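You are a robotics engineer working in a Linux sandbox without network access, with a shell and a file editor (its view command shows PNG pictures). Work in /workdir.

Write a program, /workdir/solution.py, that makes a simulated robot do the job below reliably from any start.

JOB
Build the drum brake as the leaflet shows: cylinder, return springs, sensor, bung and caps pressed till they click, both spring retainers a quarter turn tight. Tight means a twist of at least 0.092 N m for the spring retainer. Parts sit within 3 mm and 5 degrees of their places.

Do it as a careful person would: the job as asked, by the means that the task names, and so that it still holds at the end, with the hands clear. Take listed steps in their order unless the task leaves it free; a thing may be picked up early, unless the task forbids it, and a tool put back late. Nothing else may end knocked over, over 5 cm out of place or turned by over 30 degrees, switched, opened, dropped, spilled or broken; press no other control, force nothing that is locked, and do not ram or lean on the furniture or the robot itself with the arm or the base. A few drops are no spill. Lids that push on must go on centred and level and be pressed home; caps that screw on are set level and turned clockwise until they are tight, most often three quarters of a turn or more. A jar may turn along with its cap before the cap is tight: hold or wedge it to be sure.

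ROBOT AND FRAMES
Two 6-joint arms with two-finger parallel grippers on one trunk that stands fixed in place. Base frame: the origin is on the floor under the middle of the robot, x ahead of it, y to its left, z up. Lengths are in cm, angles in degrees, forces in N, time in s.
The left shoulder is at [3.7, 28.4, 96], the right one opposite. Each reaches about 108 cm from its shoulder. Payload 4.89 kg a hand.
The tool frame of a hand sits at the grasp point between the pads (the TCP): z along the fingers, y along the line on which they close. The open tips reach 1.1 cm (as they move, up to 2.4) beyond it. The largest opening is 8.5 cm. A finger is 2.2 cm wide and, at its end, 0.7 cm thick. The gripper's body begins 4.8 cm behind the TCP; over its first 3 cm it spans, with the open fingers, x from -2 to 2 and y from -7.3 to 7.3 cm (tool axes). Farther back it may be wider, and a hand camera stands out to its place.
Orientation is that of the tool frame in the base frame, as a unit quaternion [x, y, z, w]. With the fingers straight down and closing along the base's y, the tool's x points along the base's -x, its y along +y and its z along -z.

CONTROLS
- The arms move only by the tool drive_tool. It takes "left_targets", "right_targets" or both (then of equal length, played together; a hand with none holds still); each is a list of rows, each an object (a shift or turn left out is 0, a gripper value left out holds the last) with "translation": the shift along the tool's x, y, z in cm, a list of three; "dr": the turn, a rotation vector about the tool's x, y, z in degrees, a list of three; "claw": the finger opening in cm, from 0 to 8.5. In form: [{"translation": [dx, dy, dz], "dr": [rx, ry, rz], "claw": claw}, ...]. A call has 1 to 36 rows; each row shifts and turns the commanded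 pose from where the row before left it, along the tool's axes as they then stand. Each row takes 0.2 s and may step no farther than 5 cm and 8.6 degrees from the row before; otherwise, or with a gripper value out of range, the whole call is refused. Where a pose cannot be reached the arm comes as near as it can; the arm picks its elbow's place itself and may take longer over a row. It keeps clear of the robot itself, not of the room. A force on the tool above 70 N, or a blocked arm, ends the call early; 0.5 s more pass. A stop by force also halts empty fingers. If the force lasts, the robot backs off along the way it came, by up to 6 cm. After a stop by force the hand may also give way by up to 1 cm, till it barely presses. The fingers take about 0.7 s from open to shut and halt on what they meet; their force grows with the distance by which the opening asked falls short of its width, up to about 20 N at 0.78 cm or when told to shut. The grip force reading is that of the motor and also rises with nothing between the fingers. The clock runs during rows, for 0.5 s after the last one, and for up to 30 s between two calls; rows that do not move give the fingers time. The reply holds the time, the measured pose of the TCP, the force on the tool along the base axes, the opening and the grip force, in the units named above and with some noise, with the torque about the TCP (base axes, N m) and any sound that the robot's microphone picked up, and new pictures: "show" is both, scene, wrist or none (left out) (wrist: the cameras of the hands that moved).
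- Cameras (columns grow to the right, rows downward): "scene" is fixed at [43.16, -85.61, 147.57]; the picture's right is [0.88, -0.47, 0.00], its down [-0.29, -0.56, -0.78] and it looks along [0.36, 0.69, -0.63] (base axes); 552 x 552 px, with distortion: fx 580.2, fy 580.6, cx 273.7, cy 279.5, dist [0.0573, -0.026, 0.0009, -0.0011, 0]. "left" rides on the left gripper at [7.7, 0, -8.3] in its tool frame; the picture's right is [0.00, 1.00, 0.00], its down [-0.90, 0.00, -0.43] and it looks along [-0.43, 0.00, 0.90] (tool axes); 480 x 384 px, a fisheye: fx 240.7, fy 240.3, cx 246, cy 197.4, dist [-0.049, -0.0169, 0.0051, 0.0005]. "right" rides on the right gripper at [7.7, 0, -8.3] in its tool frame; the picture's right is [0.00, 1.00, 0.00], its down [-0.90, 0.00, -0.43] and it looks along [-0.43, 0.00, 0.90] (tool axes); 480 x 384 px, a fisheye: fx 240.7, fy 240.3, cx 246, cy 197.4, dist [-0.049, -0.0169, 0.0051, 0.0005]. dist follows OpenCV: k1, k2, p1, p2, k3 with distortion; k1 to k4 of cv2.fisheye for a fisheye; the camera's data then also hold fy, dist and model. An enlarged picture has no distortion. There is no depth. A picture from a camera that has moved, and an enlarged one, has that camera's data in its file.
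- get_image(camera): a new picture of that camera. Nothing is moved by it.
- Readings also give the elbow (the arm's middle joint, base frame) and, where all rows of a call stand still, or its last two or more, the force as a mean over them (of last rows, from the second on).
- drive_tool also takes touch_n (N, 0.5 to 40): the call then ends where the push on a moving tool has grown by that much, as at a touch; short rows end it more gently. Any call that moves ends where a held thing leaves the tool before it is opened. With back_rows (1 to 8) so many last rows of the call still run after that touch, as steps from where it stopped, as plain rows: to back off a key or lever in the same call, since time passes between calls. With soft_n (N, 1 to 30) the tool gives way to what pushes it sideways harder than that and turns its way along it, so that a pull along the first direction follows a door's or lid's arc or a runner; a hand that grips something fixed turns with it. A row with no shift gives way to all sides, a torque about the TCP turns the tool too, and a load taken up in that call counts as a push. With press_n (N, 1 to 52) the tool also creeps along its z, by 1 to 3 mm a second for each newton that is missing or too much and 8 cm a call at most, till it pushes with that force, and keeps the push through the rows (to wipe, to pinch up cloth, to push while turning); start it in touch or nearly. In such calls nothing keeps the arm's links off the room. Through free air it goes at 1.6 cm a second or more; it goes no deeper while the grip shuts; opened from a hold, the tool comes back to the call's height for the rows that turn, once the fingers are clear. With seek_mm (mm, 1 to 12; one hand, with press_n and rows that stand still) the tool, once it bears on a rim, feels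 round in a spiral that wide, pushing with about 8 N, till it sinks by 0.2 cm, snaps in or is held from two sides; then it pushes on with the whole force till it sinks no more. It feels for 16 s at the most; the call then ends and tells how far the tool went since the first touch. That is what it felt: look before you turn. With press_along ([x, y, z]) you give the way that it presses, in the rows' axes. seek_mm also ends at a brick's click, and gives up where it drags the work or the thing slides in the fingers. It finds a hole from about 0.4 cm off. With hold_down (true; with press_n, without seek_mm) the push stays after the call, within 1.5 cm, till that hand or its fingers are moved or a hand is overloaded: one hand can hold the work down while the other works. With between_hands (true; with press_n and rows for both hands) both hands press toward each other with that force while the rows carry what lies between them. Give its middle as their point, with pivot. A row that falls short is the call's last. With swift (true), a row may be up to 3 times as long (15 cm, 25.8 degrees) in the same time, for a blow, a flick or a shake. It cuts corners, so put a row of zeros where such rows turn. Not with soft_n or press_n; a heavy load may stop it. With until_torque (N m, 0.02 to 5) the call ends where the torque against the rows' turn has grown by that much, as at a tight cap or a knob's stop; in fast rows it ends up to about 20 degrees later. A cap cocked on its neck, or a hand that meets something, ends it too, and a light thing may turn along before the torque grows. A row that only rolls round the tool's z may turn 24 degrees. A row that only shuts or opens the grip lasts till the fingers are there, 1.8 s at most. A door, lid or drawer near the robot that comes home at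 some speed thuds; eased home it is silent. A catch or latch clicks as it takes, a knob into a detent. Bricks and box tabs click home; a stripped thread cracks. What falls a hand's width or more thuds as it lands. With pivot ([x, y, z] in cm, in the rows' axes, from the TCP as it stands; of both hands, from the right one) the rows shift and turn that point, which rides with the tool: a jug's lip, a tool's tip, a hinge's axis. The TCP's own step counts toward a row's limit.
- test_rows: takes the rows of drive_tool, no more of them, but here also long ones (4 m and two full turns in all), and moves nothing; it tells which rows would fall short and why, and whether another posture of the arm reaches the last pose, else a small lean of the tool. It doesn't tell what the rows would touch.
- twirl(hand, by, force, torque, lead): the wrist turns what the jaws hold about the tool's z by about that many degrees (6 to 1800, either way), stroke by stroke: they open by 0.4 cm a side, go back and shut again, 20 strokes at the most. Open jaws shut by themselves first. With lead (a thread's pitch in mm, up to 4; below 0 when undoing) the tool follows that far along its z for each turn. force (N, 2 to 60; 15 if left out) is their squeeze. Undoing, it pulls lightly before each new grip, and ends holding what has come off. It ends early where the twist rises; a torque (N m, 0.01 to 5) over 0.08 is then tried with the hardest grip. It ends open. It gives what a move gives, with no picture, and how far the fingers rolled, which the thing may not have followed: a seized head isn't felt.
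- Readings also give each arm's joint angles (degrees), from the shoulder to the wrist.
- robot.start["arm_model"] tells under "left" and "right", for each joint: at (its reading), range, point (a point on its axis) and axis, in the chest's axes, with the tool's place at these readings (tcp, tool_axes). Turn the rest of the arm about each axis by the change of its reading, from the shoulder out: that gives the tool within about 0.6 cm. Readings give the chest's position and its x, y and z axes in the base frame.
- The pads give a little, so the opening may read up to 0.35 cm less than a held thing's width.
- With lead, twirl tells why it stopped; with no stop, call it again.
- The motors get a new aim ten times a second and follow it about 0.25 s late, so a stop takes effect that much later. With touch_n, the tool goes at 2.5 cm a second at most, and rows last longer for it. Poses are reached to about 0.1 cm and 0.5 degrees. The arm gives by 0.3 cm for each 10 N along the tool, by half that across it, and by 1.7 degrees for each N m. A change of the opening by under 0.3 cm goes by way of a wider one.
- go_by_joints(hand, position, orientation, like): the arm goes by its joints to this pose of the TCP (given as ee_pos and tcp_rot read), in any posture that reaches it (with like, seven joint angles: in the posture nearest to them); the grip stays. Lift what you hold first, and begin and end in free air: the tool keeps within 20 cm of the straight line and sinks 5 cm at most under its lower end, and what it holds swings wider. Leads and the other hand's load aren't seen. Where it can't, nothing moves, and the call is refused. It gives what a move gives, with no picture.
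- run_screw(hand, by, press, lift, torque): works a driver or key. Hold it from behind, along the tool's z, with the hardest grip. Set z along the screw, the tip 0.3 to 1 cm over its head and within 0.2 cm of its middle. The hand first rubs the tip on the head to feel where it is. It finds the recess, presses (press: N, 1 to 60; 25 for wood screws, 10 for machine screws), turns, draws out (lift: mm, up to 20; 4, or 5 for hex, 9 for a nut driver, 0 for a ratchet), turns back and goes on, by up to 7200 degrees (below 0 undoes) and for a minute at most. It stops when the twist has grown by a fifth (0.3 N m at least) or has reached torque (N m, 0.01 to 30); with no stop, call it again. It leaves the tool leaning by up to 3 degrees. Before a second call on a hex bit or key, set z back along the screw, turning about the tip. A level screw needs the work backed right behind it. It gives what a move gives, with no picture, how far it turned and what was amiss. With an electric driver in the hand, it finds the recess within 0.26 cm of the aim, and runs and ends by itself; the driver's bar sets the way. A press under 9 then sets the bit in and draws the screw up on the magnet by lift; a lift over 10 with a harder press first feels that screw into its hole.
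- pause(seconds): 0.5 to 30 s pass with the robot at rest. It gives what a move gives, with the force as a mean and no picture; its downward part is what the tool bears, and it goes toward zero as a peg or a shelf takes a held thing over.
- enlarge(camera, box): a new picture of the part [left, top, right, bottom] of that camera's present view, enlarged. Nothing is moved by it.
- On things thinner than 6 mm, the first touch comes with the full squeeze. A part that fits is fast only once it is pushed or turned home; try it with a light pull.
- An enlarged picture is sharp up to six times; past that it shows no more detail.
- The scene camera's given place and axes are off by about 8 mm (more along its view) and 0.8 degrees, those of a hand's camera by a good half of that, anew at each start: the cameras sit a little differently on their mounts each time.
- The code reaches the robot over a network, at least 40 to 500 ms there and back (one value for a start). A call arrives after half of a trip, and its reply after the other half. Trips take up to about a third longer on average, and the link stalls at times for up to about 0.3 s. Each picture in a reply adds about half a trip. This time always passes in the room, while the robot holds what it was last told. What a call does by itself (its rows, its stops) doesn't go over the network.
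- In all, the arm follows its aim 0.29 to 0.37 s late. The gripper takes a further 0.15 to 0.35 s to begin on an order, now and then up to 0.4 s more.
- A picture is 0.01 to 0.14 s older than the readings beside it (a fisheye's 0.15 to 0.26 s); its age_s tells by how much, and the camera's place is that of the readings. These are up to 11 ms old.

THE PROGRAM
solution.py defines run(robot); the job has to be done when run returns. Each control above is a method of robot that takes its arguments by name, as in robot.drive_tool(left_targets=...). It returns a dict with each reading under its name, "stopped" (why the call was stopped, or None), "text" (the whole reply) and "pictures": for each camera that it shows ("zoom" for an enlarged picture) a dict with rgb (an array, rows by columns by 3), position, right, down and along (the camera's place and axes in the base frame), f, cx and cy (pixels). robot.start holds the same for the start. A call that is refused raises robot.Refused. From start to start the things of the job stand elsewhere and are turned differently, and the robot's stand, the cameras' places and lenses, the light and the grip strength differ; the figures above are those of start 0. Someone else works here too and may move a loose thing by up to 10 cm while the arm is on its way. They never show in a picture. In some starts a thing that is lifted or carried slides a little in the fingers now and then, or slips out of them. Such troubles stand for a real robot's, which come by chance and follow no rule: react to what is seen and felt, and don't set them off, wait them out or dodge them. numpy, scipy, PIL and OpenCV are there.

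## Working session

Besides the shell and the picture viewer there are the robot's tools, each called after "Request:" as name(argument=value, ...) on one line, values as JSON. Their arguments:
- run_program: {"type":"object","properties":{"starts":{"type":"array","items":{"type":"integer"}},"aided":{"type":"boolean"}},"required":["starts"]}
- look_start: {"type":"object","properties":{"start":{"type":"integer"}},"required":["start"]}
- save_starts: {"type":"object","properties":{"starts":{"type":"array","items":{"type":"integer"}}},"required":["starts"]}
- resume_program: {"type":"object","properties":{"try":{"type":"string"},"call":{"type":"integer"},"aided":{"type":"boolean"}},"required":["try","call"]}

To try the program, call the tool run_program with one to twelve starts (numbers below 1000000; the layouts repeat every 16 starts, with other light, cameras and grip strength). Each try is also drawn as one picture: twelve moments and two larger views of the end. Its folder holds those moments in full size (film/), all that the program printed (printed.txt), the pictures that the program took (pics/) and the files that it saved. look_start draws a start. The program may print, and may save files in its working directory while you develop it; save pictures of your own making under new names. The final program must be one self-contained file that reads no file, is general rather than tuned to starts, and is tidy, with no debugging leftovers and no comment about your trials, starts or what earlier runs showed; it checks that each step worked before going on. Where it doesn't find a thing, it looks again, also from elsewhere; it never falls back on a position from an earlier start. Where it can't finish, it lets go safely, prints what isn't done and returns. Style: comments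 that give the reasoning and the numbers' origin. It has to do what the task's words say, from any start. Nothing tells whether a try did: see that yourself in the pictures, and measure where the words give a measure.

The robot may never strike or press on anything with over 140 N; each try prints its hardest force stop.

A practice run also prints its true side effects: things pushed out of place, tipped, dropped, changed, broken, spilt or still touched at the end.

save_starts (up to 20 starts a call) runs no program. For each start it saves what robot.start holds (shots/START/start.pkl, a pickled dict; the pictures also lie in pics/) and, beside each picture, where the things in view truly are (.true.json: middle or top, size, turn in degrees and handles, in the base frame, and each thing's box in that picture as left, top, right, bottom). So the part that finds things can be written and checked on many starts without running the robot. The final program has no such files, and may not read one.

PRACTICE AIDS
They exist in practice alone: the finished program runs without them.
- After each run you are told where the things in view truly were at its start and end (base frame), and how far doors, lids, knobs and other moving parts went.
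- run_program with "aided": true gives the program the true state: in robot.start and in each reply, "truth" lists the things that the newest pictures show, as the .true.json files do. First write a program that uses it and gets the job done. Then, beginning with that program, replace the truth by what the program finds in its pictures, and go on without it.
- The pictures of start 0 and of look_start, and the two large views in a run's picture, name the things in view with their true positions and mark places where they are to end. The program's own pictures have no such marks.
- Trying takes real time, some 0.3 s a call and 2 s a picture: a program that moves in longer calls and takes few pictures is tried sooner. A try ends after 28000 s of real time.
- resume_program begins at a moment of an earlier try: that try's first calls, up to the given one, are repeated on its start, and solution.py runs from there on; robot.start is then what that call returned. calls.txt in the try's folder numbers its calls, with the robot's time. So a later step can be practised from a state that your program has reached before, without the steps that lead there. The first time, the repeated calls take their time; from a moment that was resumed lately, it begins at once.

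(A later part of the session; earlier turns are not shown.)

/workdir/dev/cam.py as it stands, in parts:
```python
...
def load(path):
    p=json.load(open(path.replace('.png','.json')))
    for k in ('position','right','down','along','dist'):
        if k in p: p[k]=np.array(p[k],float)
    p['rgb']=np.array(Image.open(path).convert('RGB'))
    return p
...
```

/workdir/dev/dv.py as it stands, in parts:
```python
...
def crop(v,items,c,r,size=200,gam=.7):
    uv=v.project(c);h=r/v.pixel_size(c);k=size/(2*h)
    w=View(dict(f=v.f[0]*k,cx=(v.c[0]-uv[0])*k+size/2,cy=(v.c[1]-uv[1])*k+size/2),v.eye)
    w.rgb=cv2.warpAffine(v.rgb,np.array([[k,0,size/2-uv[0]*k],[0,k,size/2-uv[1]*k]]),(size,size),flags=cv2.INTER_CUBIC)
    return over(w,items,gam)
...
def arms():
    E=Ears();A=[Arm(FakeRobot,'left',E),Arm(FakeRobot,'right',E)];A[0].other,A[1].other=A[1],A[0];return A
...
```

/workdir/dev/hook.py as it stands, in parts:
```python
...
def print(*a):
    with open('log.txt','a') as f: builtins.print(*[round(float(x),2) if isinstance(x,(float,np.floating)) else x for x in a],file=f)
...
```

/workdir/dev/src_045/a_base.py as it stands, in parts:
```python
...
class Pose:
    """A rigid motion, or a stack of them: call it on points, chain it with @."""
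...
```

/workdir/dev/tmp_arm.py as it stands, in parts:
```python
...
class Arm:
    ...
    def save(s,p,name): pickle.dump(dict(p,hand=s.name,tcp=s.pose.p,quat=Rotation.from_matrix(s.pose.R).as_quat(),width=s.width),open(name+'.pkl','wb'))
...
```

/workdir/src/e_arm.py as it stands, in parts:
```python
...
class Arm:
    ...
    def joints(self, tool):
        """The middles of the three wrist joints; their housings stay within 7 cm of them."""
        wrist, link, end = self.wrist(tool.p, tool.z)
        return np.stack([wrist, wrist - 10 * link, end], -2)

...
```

```bash
cd /workdir && for s in 129 132; do echo --- $s; awk '/^== piston/{p=1} p' runs/047_start$s/log.txt | sed 's/array//g' | cut -c1-170 | head -24; done; for s in 125 128; do echo --- $s; awk '/^== /{p=1} p' runs/047_start$s/log.txt | sed 's/array//g' | cut -c1-130 | head -24; done
```

```text
--- 129
== piston 176 493.9 pic 75
  pre left [-0.32 -0.09 -0.94] 4.68 0.0 0.91 1.0 0.05 0.43
!! TROUBLE 184 517.5 pic 76 ['inspect', 'travel'] [([80.3 , -5.84, 84.34]), ([ 57.72, -56.14, 103.81])] truly [[66.2, 12.3, 75.2], [80.1, -6.8, 81.7]]
piston: the arms are in each other's way
  follow 76 piston 0.73 -> piston 0.9 [83.24 43.18 75.3 ] 0.19
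  pre left [ 0.33  0.02 -0.94] 4.64 0.0 0.89 1.0 0.02 0.02
!! TROUBLE 202 572.7 pic 79 ['inspect', 'travel'] [([80.09, -5.83, 84.4 ]), ([ 57.72, -56.14, 103.81])] truly [[66.2, 12.3, 75.2], [79.8, -7.3, 82.0]]
piston: the arms are in each other's way
  follow 79 piston 0.9 -> piston 0.87 [83.96 42.94 75.31] 0.18
  pre left [ 0.33  0.04 -0.94] 4.63 0.0 0.86 1.0 0.04 0.07
!! TROUBLE 220 627.9 pic 82 ['inspect', 'travel'] [([80.3 , -5.84, 83.98]), ([ 57.72, -56.14, 103.81])] truly [[66.2, 12.3, 75.2], [80.1, -7.1, 81.8]]
piston: the arms are in each other's way
  follow 82 piston 0.87 -> piston 0.88 [83.64 43.12 75.3 ] 0.19
  pre left [ 0.33 -0.18 -0.92] 4.66 0.0 0.91 1.0 0.01 0.29
!! TROUBLE 238 683.0 pic 85 ['inspect', 'travel'] [([80.07, -5.79, 84.43]), ([ 57.72, -56.14, 103.8 ])] truly [[66.2, 12.3, 75.2], [79.9, -6.6, 81.6]]
piston: the arms are in each other's way
  follow 85 piston 0.88 -> piston 0.91 [83.26 43.18 75.31] 0.19
  pre left [ 0.33 -0.24 -0.91] 4.59 0.0 0.89 1.0 0.0 0.11
!! TROUBLE 256 738.3 pic 88 ['inspect', 'travel'] [([80.43, -5.91, 84.55]), ([ 57.72, -56.14, 103.81])] truly [[66.2, 12.3, 75.2], [80.1, -7.7, 81.9]]
piston: the arms are in each other's way
  follow 88 piston 0.91 -> piston 0.89 [84.1  43.13 75.28] 0.18
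  pre left [ 0.34  0.23 -0.91] 4.68 0.0 0.89 1.0 0.02 0.04
!! TROUBLE 274 792.9 pic 91 ['inspect', 'travel'] [([80.5 , -5.87, 84.27]), ([ 57.73, -56.14, 103.8 ])] truly [[66.2, 12.3, 75.2], [80.4, -6.7, 81.5]]
piston: the arms are in each other's way
--- 132
== piston 160 399.1 pic 69
  pre left [ 0.3  -0.16 -0.94] 4.69 0.0 0.8 1.0 0.03 0.04
!! TROUBLE 169 424.8 pic 70 ['inspect', 'travel'] [([80.21, -5.95, 84.22]), ([ 57.97, -55.89, 104.05])] truly [[80.0, -7.3, 81.9], [73.9, 38.0, 75.2]]
piston: the arms are in each other's way
  follow 70 piston 0.85 -> piston 0.83 [73.45  8.79 75.3 ] 0.18
  pre left [ 0.34 -0.08 -0.94] 4.73 0.0 0.86 1.0 0.03 0.05
!! TROUBLE 185 461.0 pic 73 ['inspect', 'travel'] [([80.23, -5.98, 83.98]), ([ 57.97, -55.89, 104.05])] truly [[80.0, -7.4, 81.7], [73.9, 38.0, 75.2]]
piston: the arms are in each other's way
  ## 187 463.7  stopped in row 10 (left hand): the held thing left the tool; the commanded pose is now the measured one 0.0 8.48
piston: it slipped out of the fingers
  follow 73 piston 0.83 -> hold-dow 0.25 [83.96  6.64 74.7 ] 0.15
  follow 77 piston 0.29 -> piston 0.14 [90.14 -8.9  80.89] 0.45
  follow 79 piston 0.27 -> piston 0.73 [78.62  6.29 75.83] -0.8
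  pre left [-0.17 -0.36 -0.92] 4.63 0.0 0.86 1.0 0.02 0.56
  step set down
  follow 82 piston 0.73 -> piston 0.83 [76.98  8.95 75.25] 0.18
  pre left [-0.15  0.3  -0.94] 4.55 0.0 0.88 1.0 0.03 0.03
!! TROUBLE 225 549.7 pic 85 ['inspect', 'travel'] [([80.28, -5.92, 84.18]), ([ 57.98, -55.89, 104.04])] truly [[80.0, -7.3, 81.8], [73.9, 38.0, 75.2]]
piston: the arms are in each other's way
  follow 85 piston 0.83 -> piston 0.87 [73.78  9.03 75.26] 0.18
  pre left [ 0.33 -0.01 -0.94] 4.57 0.0 0.87 1.0 0.03 0.08
!! TROUBLE 241 585.5 pic 88 ['inspect', 'travel'] [([80.26, -6.07, 84.57]), ([ 57.97, -55.89, 104.04])] truly [[80.2, -6.8, 82.0], [73.9, 38.0, 75.2]]
piston: the arms are in each other's way
  follow 88 piston 0.87 -> piston 0.84 [73.01  8.99 75.27] 0.18
--- 125
== hold-down spring rest 0 pushed to [69.34 -5.15 74.02] r 11.89 az -159.61 150 pic 64
  follow 64 hold-dow 0.53 -> hold-dow 0.07 [63.34 -6.51 75.12] -0.98
  sweep 68
  sweep 80
  sweep 92
  sweep 104
   FAILED no hold-down spring was found
  pre right [ 0.25  0.02 -0.97] 3.53 0.0 0.88 1.0 0.02 0.01
== pivot cap rest 0 pushed to [67.9  -2.31 74.02] r 12.65 az -174.12 279 pic 117
  follow 117 pivot ca 0.85 -> pivot ca 0.07 [61.66 -1.02 74.75] 1.0
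  follow 121 pivot ca 0.54 -> pivot ca 0.69 [68.08 -2.22 74.53] 1.0
   at r 12.47
  rake left [ 0.64  0.54 -0.54] [-3.21  3.83  0.  ] [-3.31  4.06  0.03] [ 0.4  0.5 -0.1]
  !! it had to be pushed into the open
  follow 123 pivot ca 0.69 -> pivot ca 0.88 [64.88  1.43 74.55] 1.0
   at r 15.8
  pre right [-0.   -0.01 -1.  ] 3.45 0.0 0.88 1.0 0.02 0.01
   PICKED
  follow 126 pivot ca 0.88 -> pivot ca 0.82 [68.48 11.07 74.55] 1.0
  pre right [ 0.  0. -1.] 3.98 0.0 0.72 1.0 0.0 0.01
== spring retainer rest 0 pushed to [70.82  4.48 74.02] r 11.11 az 150.42 333 pic 129
  follow 129 spring r 0.73 -> spring r 0.09 [70.93  4.47 74.16] 0.63
  follow 133 spring r 0.53 -> spring r 0.22 [80.92 11.63 74.56] -0.43
  follow 135 spring r 0.49 -> spring r -0.01 [57.76 -4.53 74.39] -0.5
--- 128
== hold-down spring rest 0 pushed to [68.38  0.49 74.03] r 12.19 az 173.03 155 pic 66
  follow 66 hold-dow 0.82 -> hold-dow 0.06 [64.06 -2.51 75.33] 0.97
  sweep 70
  sweep 82
  sweep 94
  sweep 106
   FAILED no hold-down spring was found
  pre right [ 0.02 -0.   -1.  ] 3.48 0.0 0.87 1.0 0.04 0.0
== pivot cap rest 0 pushed to [68.72  3.71 74.03] r 12.66 az 158.19 284 pic 119
  follow 119 pivot ca 0.85 -> pivot ca 0.05 [64.87  7.24 74.29] 1.0
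  follow 123 pivot ca 0.39 -> pivot ca 0.18 [72.38  8.29 75.31] 0.62
  follow 125 pivot ca 0.32 -> pivot ca 0.26 [68.67 -1.28 78.64] 0.17
  sweep 127
  follow 139 pivot ca 0.43 -> pivot ca 0.11 [90.07 39.88 77.17] -0.04
  follow 141 pivot ca 0.37 -> pivot ca 0.13 [83.97 32.59 75.89] 0.23
  follow 143 pivot ca 0.37 -> pivot ca 0.06 [91.3  32.58 75.5 ] 0.07
  follow 145 pivot ca 0.34 -> pivot ca 0.2 [80.92 11.49 74.58] 0.1
  follow 147 pivot ca 0.31 -> pivot ca -0.07 [67.46 40.43 76.09] -0.6
  follow 149 pivot ca 0.29 -> pivot ca 0.03 [78.69 -2.58 77.6 ] -0.23
  follow 151 pivot ca 0.28 -> pivot ca 0.18 [68.44 32.94 77.72] 0.06
  follow 153 pivot ca 0.26 -> pivot ca 0.15 [67.53 42.81 75.77] 0.98
  sweep 155
  follow 167 pivot ca 0.41 -> pivot ca 0.18 [79.39  3.55 78.26] 0.73
  follow 169 pivot ca 0.37 -> pivot ca 0.17 [84.58 41.53 76.03] 0.45
```

```bash
cd /workdir && grep -h "^== \|rake\|PICKED\|FAILED\|at r\|GAVE\|!!" runs/047_start12[5678]/log.txt | cut -c1-130; for s in 130 131; do ./sm 047_start$s 150;  grep "insp" runs/047_start$s/log.txt | awk '{printf "%s ", $2}'; echo; done;  grep "insp " runs/044_start106/log.txt | awk '{printf "%s ", $2}'; sed -n 44,100p src/g_search.py
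```

```text
== hold-down spring rest 0 pushed to [69.34 -5.15 74.02] r 11.89 az -159.61 150 pic 64
   FAILED no hold-down spring was found
== pivot cap rest 0 pushed to [67.9  -2.31 74.02] r 12.65 az -174.12 279 pic 117
   at r 12.47
  rake left [ 0.64  0.54 -0.54] [-3.21  3.83  0.  ] [-3.31  4.06  0.03] [ 0.4  0.5 -0.1]
  !! it had to be pushed into the open
   at r 15.8
   PICKED
== spring retainer rest 0 pushed to [70.82  4.48 74.02] r 11.11 az 150.42 333 pic 129
   at r 68.03
  !! the left arm did not arrive: stopped in row 28 (left hand): the arm was blocked (hand on something outside); the commanded po
   at r 36.53
  !! the jaws shut to 0.0 cm instead of 1.9
   at r 44.69
  !! it is not where it was seen
   FAILED no spring retainer was found
== END 1317 3146.8 cpu 376.86 MB 289
== hold-down spring rest 0 pushed to [ 73.72 -14.69  74.04] r 11.01 az -127.87 193 pic 84
   at r 11.0
  !! no hand can get at it
   FAILED no hold-down spring was found
== pivot cap rest 0 pushed to [ 72.08 -13.89  74.04] r 11.53 az -136.79 387 pic 169
   FAILED no pivot cap was found
== spring retainer rest 0 pushed to [ 69.17 -10.19  74.04] r 12.06 az -159.7 635 pic 282
   at r 7.81
  !! no hand can get at it
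   at r 8.99
  !! no hand can get at it
   at r 9.12
  !! no hand can get at it
   at r 9.23
  !! no hand can get at it
   GAVE UP
== sensor rest 0 pushed to [ 73.95 -14.98  74.04] r 11.1 az -126.01 1105 pic 497
   at r 14.73
   PICKED
== END 1132 2913.6 cpu 328.01 MB 290
== hold-down spring rest 0 pushed to [ 70.15 -10.03  74.03] r 11.11 az -158.62 151 pic 64
   FAILED no hold-down spring was found
== pivot cap rest 0 pushed to [68.21 -8.98 74.03] r 12.65 az -166.3 284 pic 119
   at r 26.42
  !! it is not where it was seen
   at r 11.72
  rake left [ 0.69  0.25 -0.68] [-3.08  8.46  0.  ] [-3.08  8.48  0.11] [ 0.3 -1.1  0.8]
  !! it had to be pushed into the open
   at r 15.67
   PICKED
== spring retainer rest 0 pushed to [68.32 -3.25 74.03] r 12.48 az 167.36 503 pic 210
   at r 12.9
  !! the jaws shut to 0.0 cm instead of 1.9
   at r 34.08
  !! it is not where it was seen
   at r 37.74
  !! it is not where it was seen
   at r 39.3
  !! it is not where it was seen
   GAVE UP
== sensor rest 0 pushed to [69.53  0.07 74.03] r 12.53 az 151.12 1417 pic 635
   at r 15.78
   PICKED
== END 1437 3378.4 cpu 381.95 MB 293
== hold-down spring rest 0 pushed to [68.38  0.49 74.03] r 12.19 az 173.03 155 pic 66
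   FAILED no hold-down spring was found
== pivot cap rest 0 pushed to [68.72  3.71 74.03] r 12.66 az 158.19 284 pic 119
   at r 11.9
  rake left [ 0.84 -0.   -0.54] [0. 7. 0.] [-0.04  7.09 -0.09] [0.3 0.  0.6]
  !! it had to be pushed into the open
   at r 16.15
   PICKED
== spring retainer rest 0 pushed to [70.67  4.42 74.03] r 11.19 az 151.12 522 pic 219
   at r 13.09
  !! no hand can get at it
   at r 13.06
  !! it is not where it was seen
   FAILED no spring retainer was found
== END 983 2632.0 cpu 268.17 MB 301
--- runs/047_start130
== wheel cylinder 137 362.5 pic 63
 ## 150 404.8 10 (left hand): the held thing left the tool
!! TROUBLE 150 404.8 pic 66 ['bring', 'travel', 'move', 'drive'] [([89. , -5.6 , 85.65]), ([ 57.97, -56.14, 103.96])] truly [[88.2, -5.2, 78.2]]
wheel cylinder: it slipped out of the fingers
!! TROUBLE 186 493.5 pic 72 [] [([ 58.08, 56. , 104.03]), ([88.98, -6.58, 83.61])] truly [[89.3, -6.0, 79.1]]
wheel cylinder: it did not click
== lever 671 1745.1 pic 180
 ## 677 1759.0 8 (right hand): the held thing left the tool
!! TROUBLE 677 1759.0 pic 181 ['pick', 'move', 'drive'] [([ 57.9 , 55.91, 104.22]), ([104.64, -42.6 , 79.88])] truly [[105.3, -43.4, 74.6]]
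lever: it slipped out of the fingers
== pivot cap 730 1882.2 pic 195
 ## 737 1898.8 20 (right hand): the held thing left the tool
!! TROUBLE 737 1898.8 pic 196 ['inspect', 'travel', 'move', 'drive'] [([ 57.77, 55.97, 103.87]), ([ 82.15, -25.5 , 79.95])] truly [[85.3, -14.4, 81.1]
pivot cap: it slipped out of the fingers
 ## 812 2080.4 pop None 3.49 8.46
 ## 817 2093.0 pop None 0.01 8.46
!! TROUBLE 817 2093.0 pic 212 [] [([85.15, 2.39, 86.48]), ([ 58.07, -56.07, 103.79])] truly [[85.3, -14.4, 81.1], [85.2, 2.3, 81.1]]
pivot cap: it did not click
 ## 829 2120.4 pop None 0.01 1.47
 pawl 0.67 [ 1.16 -0.15 0.24]
The brake is built.
== END 859 2182.6 cpu 131.36 MB 277
0.65 0.48 0.64 0.65 0.78 0.78 0.68 0.73 0.59 0.55 0.57 0.59 0.65 0.52 0.54 0.65 0.67 0.67 0.65 0.65 0.53 0.74 TROUBLE 0.7 0.73 
--- runs/047_start131
== wheel cylinder 141 369.9 pic 65
 ## 160 421.6 snap 3 (left hand): it sank and bears again, or is held from two sides
== piston 166 433.7 pic 71
!! TROUBLE 174 454.8 pic 72 ['inspect', 'travel'] [([81.98, 8.03, 83.97]), ([ 57.54, -56.38, 103.3 ])] truly [[81.5, 52.0, 75.3], [81.8, 7.2, 81.4]]
piston: the arms are in each other's way
!! TROUBLE 192 507.9 pic 75 ['inspect', 'travel'] [([81.8 , 8.12, 83.39]), ([ 57.53, -56.39, 103.3 ])] truly [[81.5, 52.0, 75.3], [81.5, 6.7, 81.1]]
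piston: the arms are in each other's way
!! TROUBLE 210 560.8 pic 78 ['inspect', 'travel'] [([81.66, 7.92, 83.5 ]), ([ 57.53, -56.38, 103.3 ])] truly [[81.5, 52.0, 75.3], [81.4, 6.5, 81.0]]
piston: the arms are in each other's way
!! TROUBLE 228 613.9 pic 81 ['inspect', 'travel'] [([81.82, 8.02, 83.98]), ([ 57.53, -56.39, 103.3 ])] truly [[81.5, 52.0, 75.3], [81.7, 7.2, 81.4]]
piston: the arms are in each other's way
!! TROUBLE 246 666.9 pic 84 ['inspect', 'travel'] [([82.31, 7.96, 83.61]), ([ 57.52, -56.39, 103.3 ])] truly [[81.5, 52.0, 75.3], [82.1, 6.5, 81.4]]
piston: the arms are in each other's way
!! TROUBLE 264 719.7 pic 87 ['inspect', 'travel'] [([81.7 , 7.85, 83.38]), ([ 57.53, -56.38, 103.3 ])] truly [[81.5, 52.0, 75.3], [81.5, 6.5, 81.0]]
piston: the arms are in each other's way
== pivot cap 755 1868.9 pic 191
 pawl 0.65 [ 0.79 1.1 -1.42]
The brake is built.
== END 790 1953.4 cpu 129.4 MB 274
0.67 TROUBLE TROUBLE TROUBLE TROUBLE TROUBLE TROUBLE 0.74 0.81 0.67 0.73 0.64 0.58 0.66 0.56 0.54 0.73 0.71 0.68 0.69 0.6 0.59 0.76 0.69 
0.65 0.76 0.76 0.8 0.62 0.68 0.61 0.54 0.57 0.61 0.68 0.58 0.7 0.68 0.62 0.65 0.62 0.69 0.64 0.61 0.74 0.73         """The layers widened to bridge the stride, and dealt out so that each stride is one step in memory."""
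        if stride not in self.spreads:
            near, far = (cv2.getStructuringElement(cv2.MORPH_ELLIPSE, (n, n)) for n in (stride - 1 | 1, stride + 1 | 1))
            wide = np.array([cv2.addWeighted(cv2.dilate(a, near), 0.4, cv2.dilate(a, far), 0.6, 0) for a in self.layers])
            size = wide.shape[1] // stride
            self.spreads[stride] = wide.reshape(self.WAYS, size, stride, size, stride).transpose(0, 2, 4, 1, 3).copy()
        return self.spreads[stride]

    def clearness(self, points, directions):
        ways, cells = self.locate(points, directions)
        whole, phase = np.divmod(np.clip(cells, 0, self.layers.shape[1] - 1).T, 3)
        return self.spread(3)[ways.T, *phase, *whole].T / 255

    def guesses(self, kind, span):
        """(likeness, pose) of the best matches within the span, in x and y, of the middle; the poses hang on the level."""
        body = kind.body
        stride = int(np.clip(1.6 + body.radius / 3, 2, 5))
        for rest in kind.rests:
            upright = kind.round and abs(rest[2, 2]) > 0.99
            count = 1 if upright else int(np.clip(np.pi * body.radius * self.SCALE / stride * 1.3, 24, 120))
            turns = np.array([turn(Z, 360 * i / count) @ rest for i in range(count)])
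            # a tall thing looks different in each corner of the picture, a flat one much the same
            blocks = np.ceil(np.multiply(span, np.ptp(body.skin @ rest[2]) / (7 * stride))).astype(int)
            half = np.divide(span, blocks)
            for at in lattice(*[(2 * np.arange(n) + 1 - n) * h for n, h in zip(blocks, half)], [0]):
                for likeness, pose in self.slide(body, turns, self.middle + at, half, stride):
                    yield likeness - kind.oddness(pose), pose

    def slide(self, body, turns, middle, half, stride):
        poses = Pose(middle - turns @ body.centre, turns)
        sights = np.round(6 * unit(self.view.eye.p - middle) @ turns).astype(int)
        place, direction = np.array([body.sketch(tuple(sight)) for sight in sights]).swapaxes(0, 1)
        ways, cells = self.locate(poses(place), direction @ turns.swapaxes(1, 2))
        steps = np.ceil(half * self.SCALE / stride).astype(int)
        whole, phase = np.divmod(cells - steps * stride, stride)
        windows = np.lib.stride_tricks.sliding_window_view(self.spread(stride), 2 * steps + 1, (3, 4))
        sums = np.array([windows[w, *p.T, *c.T].sum(0, np.uint16) for w, p, c in zip(ways, phase, whole)])
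        best = sums.max(0) / (255 * ways.shape[1])
        for i, j in np.argwhere((best > 0.45) & (best == ndimage.maximum_filter(best, 9))):
            yield best[i, j], poses[sums[:, i, j].argmax()].shifted(np.r_[((i, j) - steps) * stride / self.SCALE, 0])


def find_leaflet(charts, brake):
    """The stand's pose: first the line of its lower edge, then where along it the two sides are."""
    def likeness(poses, lines):
        points = np.vstack([stations(a, b, 0.7) for a, b in lines])
        directions = np.vstack([stations(a, b, 0.7) * 0 + unit(b - a) for a, b in lines])
        return np.concatenate([np.max([chart.clearness(some(points), directions @ some.R.swapaxes(1, 2))
                                       for chart in charts], 0).mean(1) for some in poses.batches()])

    grid = lattice([0], np.arange(13, 34, 0.15), [BENCH], np.arange(-20, 20, 0.5))
    poses = Pose(brake(grid[:, :3]), brake.R @ frame(bearing(grid[:, 3] + 90), Z))
    poses = poses[np.argsort(-likeness(poses, [(-12 * X, 12 * X)]))[:60]]
    poses = stacked([pose @ Pose(x * X) for pose in poses for x in np.arange(-16, 16, 0.2)])
    ends = -LEAFLET_HALF * X, LEAFLET_HALF * X
    scores = likeness(poses, [ends] + [(end, end + 10 * way) for end in ends for way in (Y, LEAFLET_SLOPE @ Y)])
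    return poses[scores.argmax()] if scores.max() > 0.3 else None
```

```bash
cd /workdir && grep -n "at r 68" -B3 -A32 runs/047_start125/log.txt | cut -c1-220 | grep -v "joint\|torque\|gripper\|chest"; grep -n "\-> spring r 0.[345]" runs/047_start125/log.txt | head
```

```text
86-  follow 259 spring r 0.39 -> spring r 0.08 [56.39 56.63 74.67] -0.59
87-  follow 261 spring r 0.31 -> spring r 0.0 [ 86.94 -45.41  75.01] -0.25
88-  follow 263 spring r 0.28 -> spring r 0.19 [ 86.92 -45.49  75.89] -0.19
89:   at r 68.03
90-  ## 616 1530.9  stopped in row 28 (left hand): the arm was blocked (hand on something outside); the commanded pose is now the  3.99 8.53
91-time_s: 1530.9
92-left_ee_pos: [60.45, 66.07, 82.28]
93-left_tcp_rot: [0.636, -0.619, 0.315, 0.337]
94-left_wrist_force: [-0.1, 0.4, -1.0]
95-left_mean force: [-0.38, 0.28, -0.29]
100-left_elbow: [25.92, 64.47, 125.88]
101-right_ee_pos: [89.3, -45.67, 81.96]
102-right_tcp_rot: [0.854, -0.494, -0.143, -0.081]
103-right_wrist_force: [-0.4, 0.1, 0.0]
104-right_mean force: [0.04, -0.09, 0.25]
109-right_elbow: [43.36, -51.82, 113.87]
111-the left wrist leant on something, up to 79 N
114-hardest press of base, trunk or arm so far: 77 N
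115-stops so far: 1
116-stopped in row 28 (left hand): the arm was blocked (hand on something outside); the commanded pose is now the measured one [59.9  65.52 80.65] [[ 0.06 -1.   -0.03]
117- [-0.56 -0.01 -0.83]
118- [ 0.83  0.06 -0.55]] [[ 0.47 -0.87 -0.16]
119- [-0.82 -0.5   0.28]
120- [-0.32  0.   -0.95]]
121-  !! the left arm did not arrive: stopped in row 28 (left hand): the arm was blocked (hand on something outside); the commanded pose is now the measured one
55:  follow 157 spring r 0.27 -> spring r 0.31 [72.58 -1.78 78.86] -0.04
61:  follow 179 spring r 0.31 -> spring r 0.31 [93.02 -4.98 74.67] 0.16
65:  follow 197 spring r 0.41 -> spring r 0.33 [65.62 40.79 76.55] -0.02
81:  follow 249 spring r 0.55 -> spring r 0.39 [59.58 63.73 75.12] -0.19
133:  follow 299 spring r 0.31 -> spring r 0.35 [92.56 -5.51 75.18] 0.08
135:  follow 313 spring r 0.54 -> spring r 0.42 [ 95.2  -34.45  75.66] -0.35
139:  follow 321 spring r 0.37 -> spring r 0.36 [92.47 -1.96 74.96] 0.02
149:  follow 351 spring r 0.41 -> spring r 0.3 [ 95.42 -39.09  75.01] -0.14
173:  follow 416 spring r 0.5 -> spring r 0.31 [ 95.44 -40.49  74.96] -0.09
182:  follow 444 spring r 0.27 -> spring r 0.3 [ 95.4  -44.02  74.99] -0.04
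```

```bash
cd /workdir && ./dv <<'E'
A=arms()
T=Pose([60.45,66.07,82.28],Rotation.from_quat([0.636,-0.619,0.315,0.337]).as_matrix());print(A[0].joints(T), A[0].joints(A[0].home))
for d in sorted(glob.glob('/workdir/runs/04[34]_*')):
    st=pickle.load(open(sorted(glob.glob(d+'/state*'))[0],'rb'));hub=st['brake'][0];m=[]
    for f in glob.glob(d+'/[0-9]*.pkl'):
        p=pickle.load(open(f,'rb'));a=A[f.endswith('right.pkl')];J=a.joints(Pose(*p['tool']));i=abs(J[:,1]-hub[1]).argmax();m.append((round(abs(J[i,1]-hub[1])),a.name[0],round(J[i,2]),os.path.basename(f).split('_')[2][:4]))
    print(d[-3:],hub[:2].round(),sorted(m)[-3:])
E
python - <<'E'
from PIL import Image
im=Image.open('/workdir/runs/047_start125/film.png').crop((100,600,1240,1000));im.save('/workdir/pics/s125.png')
E
```

```text
[[ 60.85   85.872  96.185]
 [ 56.503  80.755 103.597]
 [ 46.291  89.431 103.597]] [[ 58.     56.    128.2  ]
 [ 49.294  51.079 128.2  ]
 [ 42.701  62.745 128.2  ]]
100 [ 80. -11.] [(74, 'l', 106, 'view'), (74, 'l', 107, 'view'), (76, 'l', 127, 'over')]
t93 [80. -1.] [(69, 'l', 128, 'over'), (69, 'r', 105, 'view'), (73, 'r', 109, 'view')]
t94 [80. -6.] [(69, 'l', 129, 'over'), (70, 'l', 128, 'over'), (71, 'l', 102, 'view')]
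t95 [80. -6.] [(73, 'r', 110, 'view'), (76, 'l', 105, 'view'), (76, 'l', 127, 'over')]
t96 [80. -1.] [(70, 'l', 110, 'view'), (71, 'r', 105, 'view'), (77, 'r', 105, 'view')]
t97 [ 80. -11.] [(71, 'l', 102, 'view'), (71, 'l', 129, 'over'), (72, 'l', 107, 'view')]
t98 [80. -6.] [(69, 'l', 128, 'over'), (70, 'l', 128, 'over'), (71, 'l', 105, 'view')]
t99 [81.  4.] [(69, 'r', 101, 'view'), (69, 'r', 128, 'over'), (70, 'r', 128, 'over')]
101 [80. -6.] [(69, 'r', 110, 'view'), (69, 'r', 110, 'view'), (70, 'l', 128, 'over')]
102 [80. -1.] [(69, 'l', 102, 'view'), (70, 'r', 105, 'view'), (72, 'l', 108, 'view')]
103 [80. -1.] [(69, 'l', 128, 'over'), (69, 'r', 125, 'over'), (70, 'l', 125, 'over')]
104 [85. -6.] [(73, 'l', 110, 'view'), (75, 'r', 109, 'view'), (76, 'l', 111, 'view')]
105 [80. -6.] [(70, 'l', 105, 'view'), (70, 'l', 129, 'over'), (71, 'l', 107, 'view')]
106 [80.  4.] [(68, 'r', 129, 'over'), (69, 'r', 128, 'over'), (71, 'r', 101, 'view')]
107 [ 80. -11.] [(67, 'l', 102, 'view'), (70, 'l', 128, 'over'), (71, 'l', 129, 'over')]
108 [86. -6.] [(70, 'l', 108, 'view'), (70, 'l', 128, 'over'), (70, 'l', 129, 'over')]
```

View /workdir/pics/s125.png

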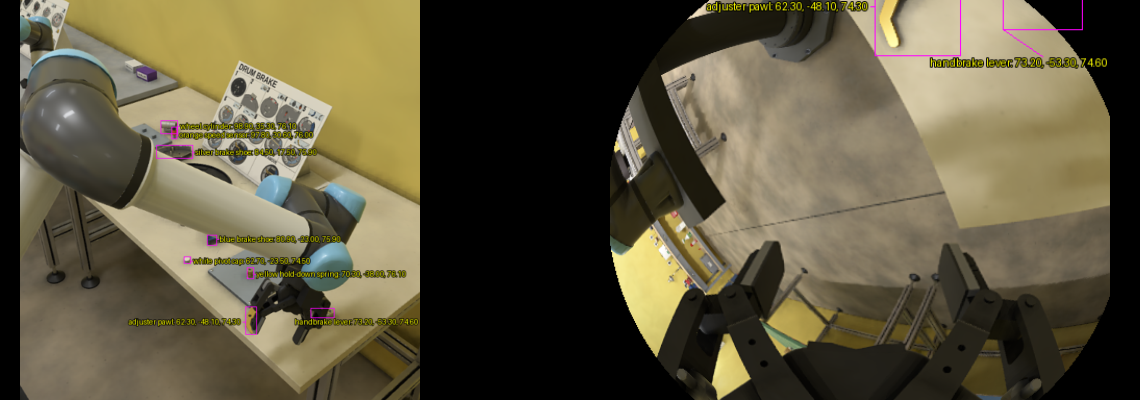

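```bash
cd /workdir && ls && ls src dev && wc -l src/*.py && cat build && diff -rq src dev/src_045
```

```text
build
dev
dv
lg
pics
runs
shots
sm
solution.py
src
start0
dev:
__pycache__
ba0.py
cal.pkl
cal0.py
cal2.pkl
cam.py
capcases.py
chk.py
close.pkl
det16.pkl
det17.pkl
det19.pkl
det21.pkl
det23.pkl
det28.pkl
det29.pkl
det30.pkl
dv.py
e_close.py
e_leads.py
ev_carry.py
ev_rake.py
ev_spots.py
fit1.py
fit2.py
fit3.py
fit4.py
hook.py
mc.py
mc0.txt
mc1.txt
med.npy
mv.py
sheet.py
slips.py
solution_041.py
solution_045.py
src_024
src_031
src_038
src_040
src_041
src_045
start0.pkl
start100.pkl
start101.pkl
start102.pkl
start103.pkl
start104.pkl
start105.pkl
start106.pkl
start107.pkl
start108.pkl
start125.pkl
start126.pkl
start127.pkl
start128.pkl
start129.pkl
start130.pkl
start131.pkl
start132.pkl
start33.pkl
start34.pkl
start35.pkl
start36.pkl
start37.pkl
start38.pkl
start39.pkl
start40.pkl
start41.pkl
start42.pkl
start43.pkl
start44.pkl
start45.pkl
start46.pkl
start47.pkl
start48.pkl
start49.pkl
start50.pkl
start51.pkl
start52.pkl
start53.pkl
start54.pkl
start55.pkl
start56.pkl
start57.pkl
start58.pkl
start59.pkl
start60.pkl
start61.pkl
start62.pkl
start63.pkl
start64.pkl
start65.pkl
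start66.pkl
start67.pkl
start68.pkl
start69.pkl
start70.pkl
start71.pkl
start72.pkl
start73.pkl
start74.pkl
start75.pkl
start76.pkl
start85.pkl
start86.pkl
start87.pkl
start88.pkl
start89.pkl
start90.pkl
start91.pkl
start92.pkl
start93.pkl
start94.pkl
start95.pkl
start96.pkl
start97.pkl
start98.pkl
start99.pkl
t_build.py
t_cal.py
t_capture.py
t_close.py
t_det.py
t_leaf.py
t_plan.py
t_rake.py
t_show.py
t_x.py
tmp_arm.py
v_close.py
wheel.py

src:
a_base.py
b_solids.py
c_shapes.py
c_toparts.py
d_vision.py
e_arm.py
f_calibration.py
g_search.py
h_bench.py
i_plans.py
j_eyes.py
k_work.py
   146 src/a_base.py
   255 src/b_solids.py
   157 src/c_shapes.py
   135 src/c_toparts.py
   224 src/d_vision.py
   297 src/e_arm.py
    86 src/f_calibration.py
   100 src/g_search.py
   155 src/h_bench.py
   248 src/i_plans.py
   142 src/j_eyes.py
   468 src/k_work.py
  2413 total
#!/bin/bash
# ./build -> final solution.py ; ./build dev -> logging wrapper
cd /workdir
if [ "$1" = dev ]; then
printf "RESUME=${2:-None};STOP='${3:-none}'\nexec(open('/workdir/dev/hook.py').read())\nexec(open('/workdir/dev/t_build.py').read())\n" > solution.py
else
python - <<'P'
import glob,re
s=''.join(open(f).read() for f in sorted(glob.glob('src/*.py')))
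s=''.join(l for l in s.splitlines(True) if not l.rstrip().endswith('# DEBUG'))
s=re.sub(r'\n\n\n+( +\S)',r'\n\n\1',s);s=re.sub(r'\n{4,}','\n\n\n',s)
open('solution.py','w').write(s);compile(s,'s','exec');print(len(s.splitlines()),'lines; longest',max(map(len,s.splitlines())))
P
fi
Files src/e_arm.py and dev/src_045/e_arm.py differ
Files src/h_bench.py and dev/src_045/h_bench.py differ
Files src/i_plans.py and dev/src_045/i_plans.py differ
Files src/k_work.py and dev/src_045/k_work.py differ
```

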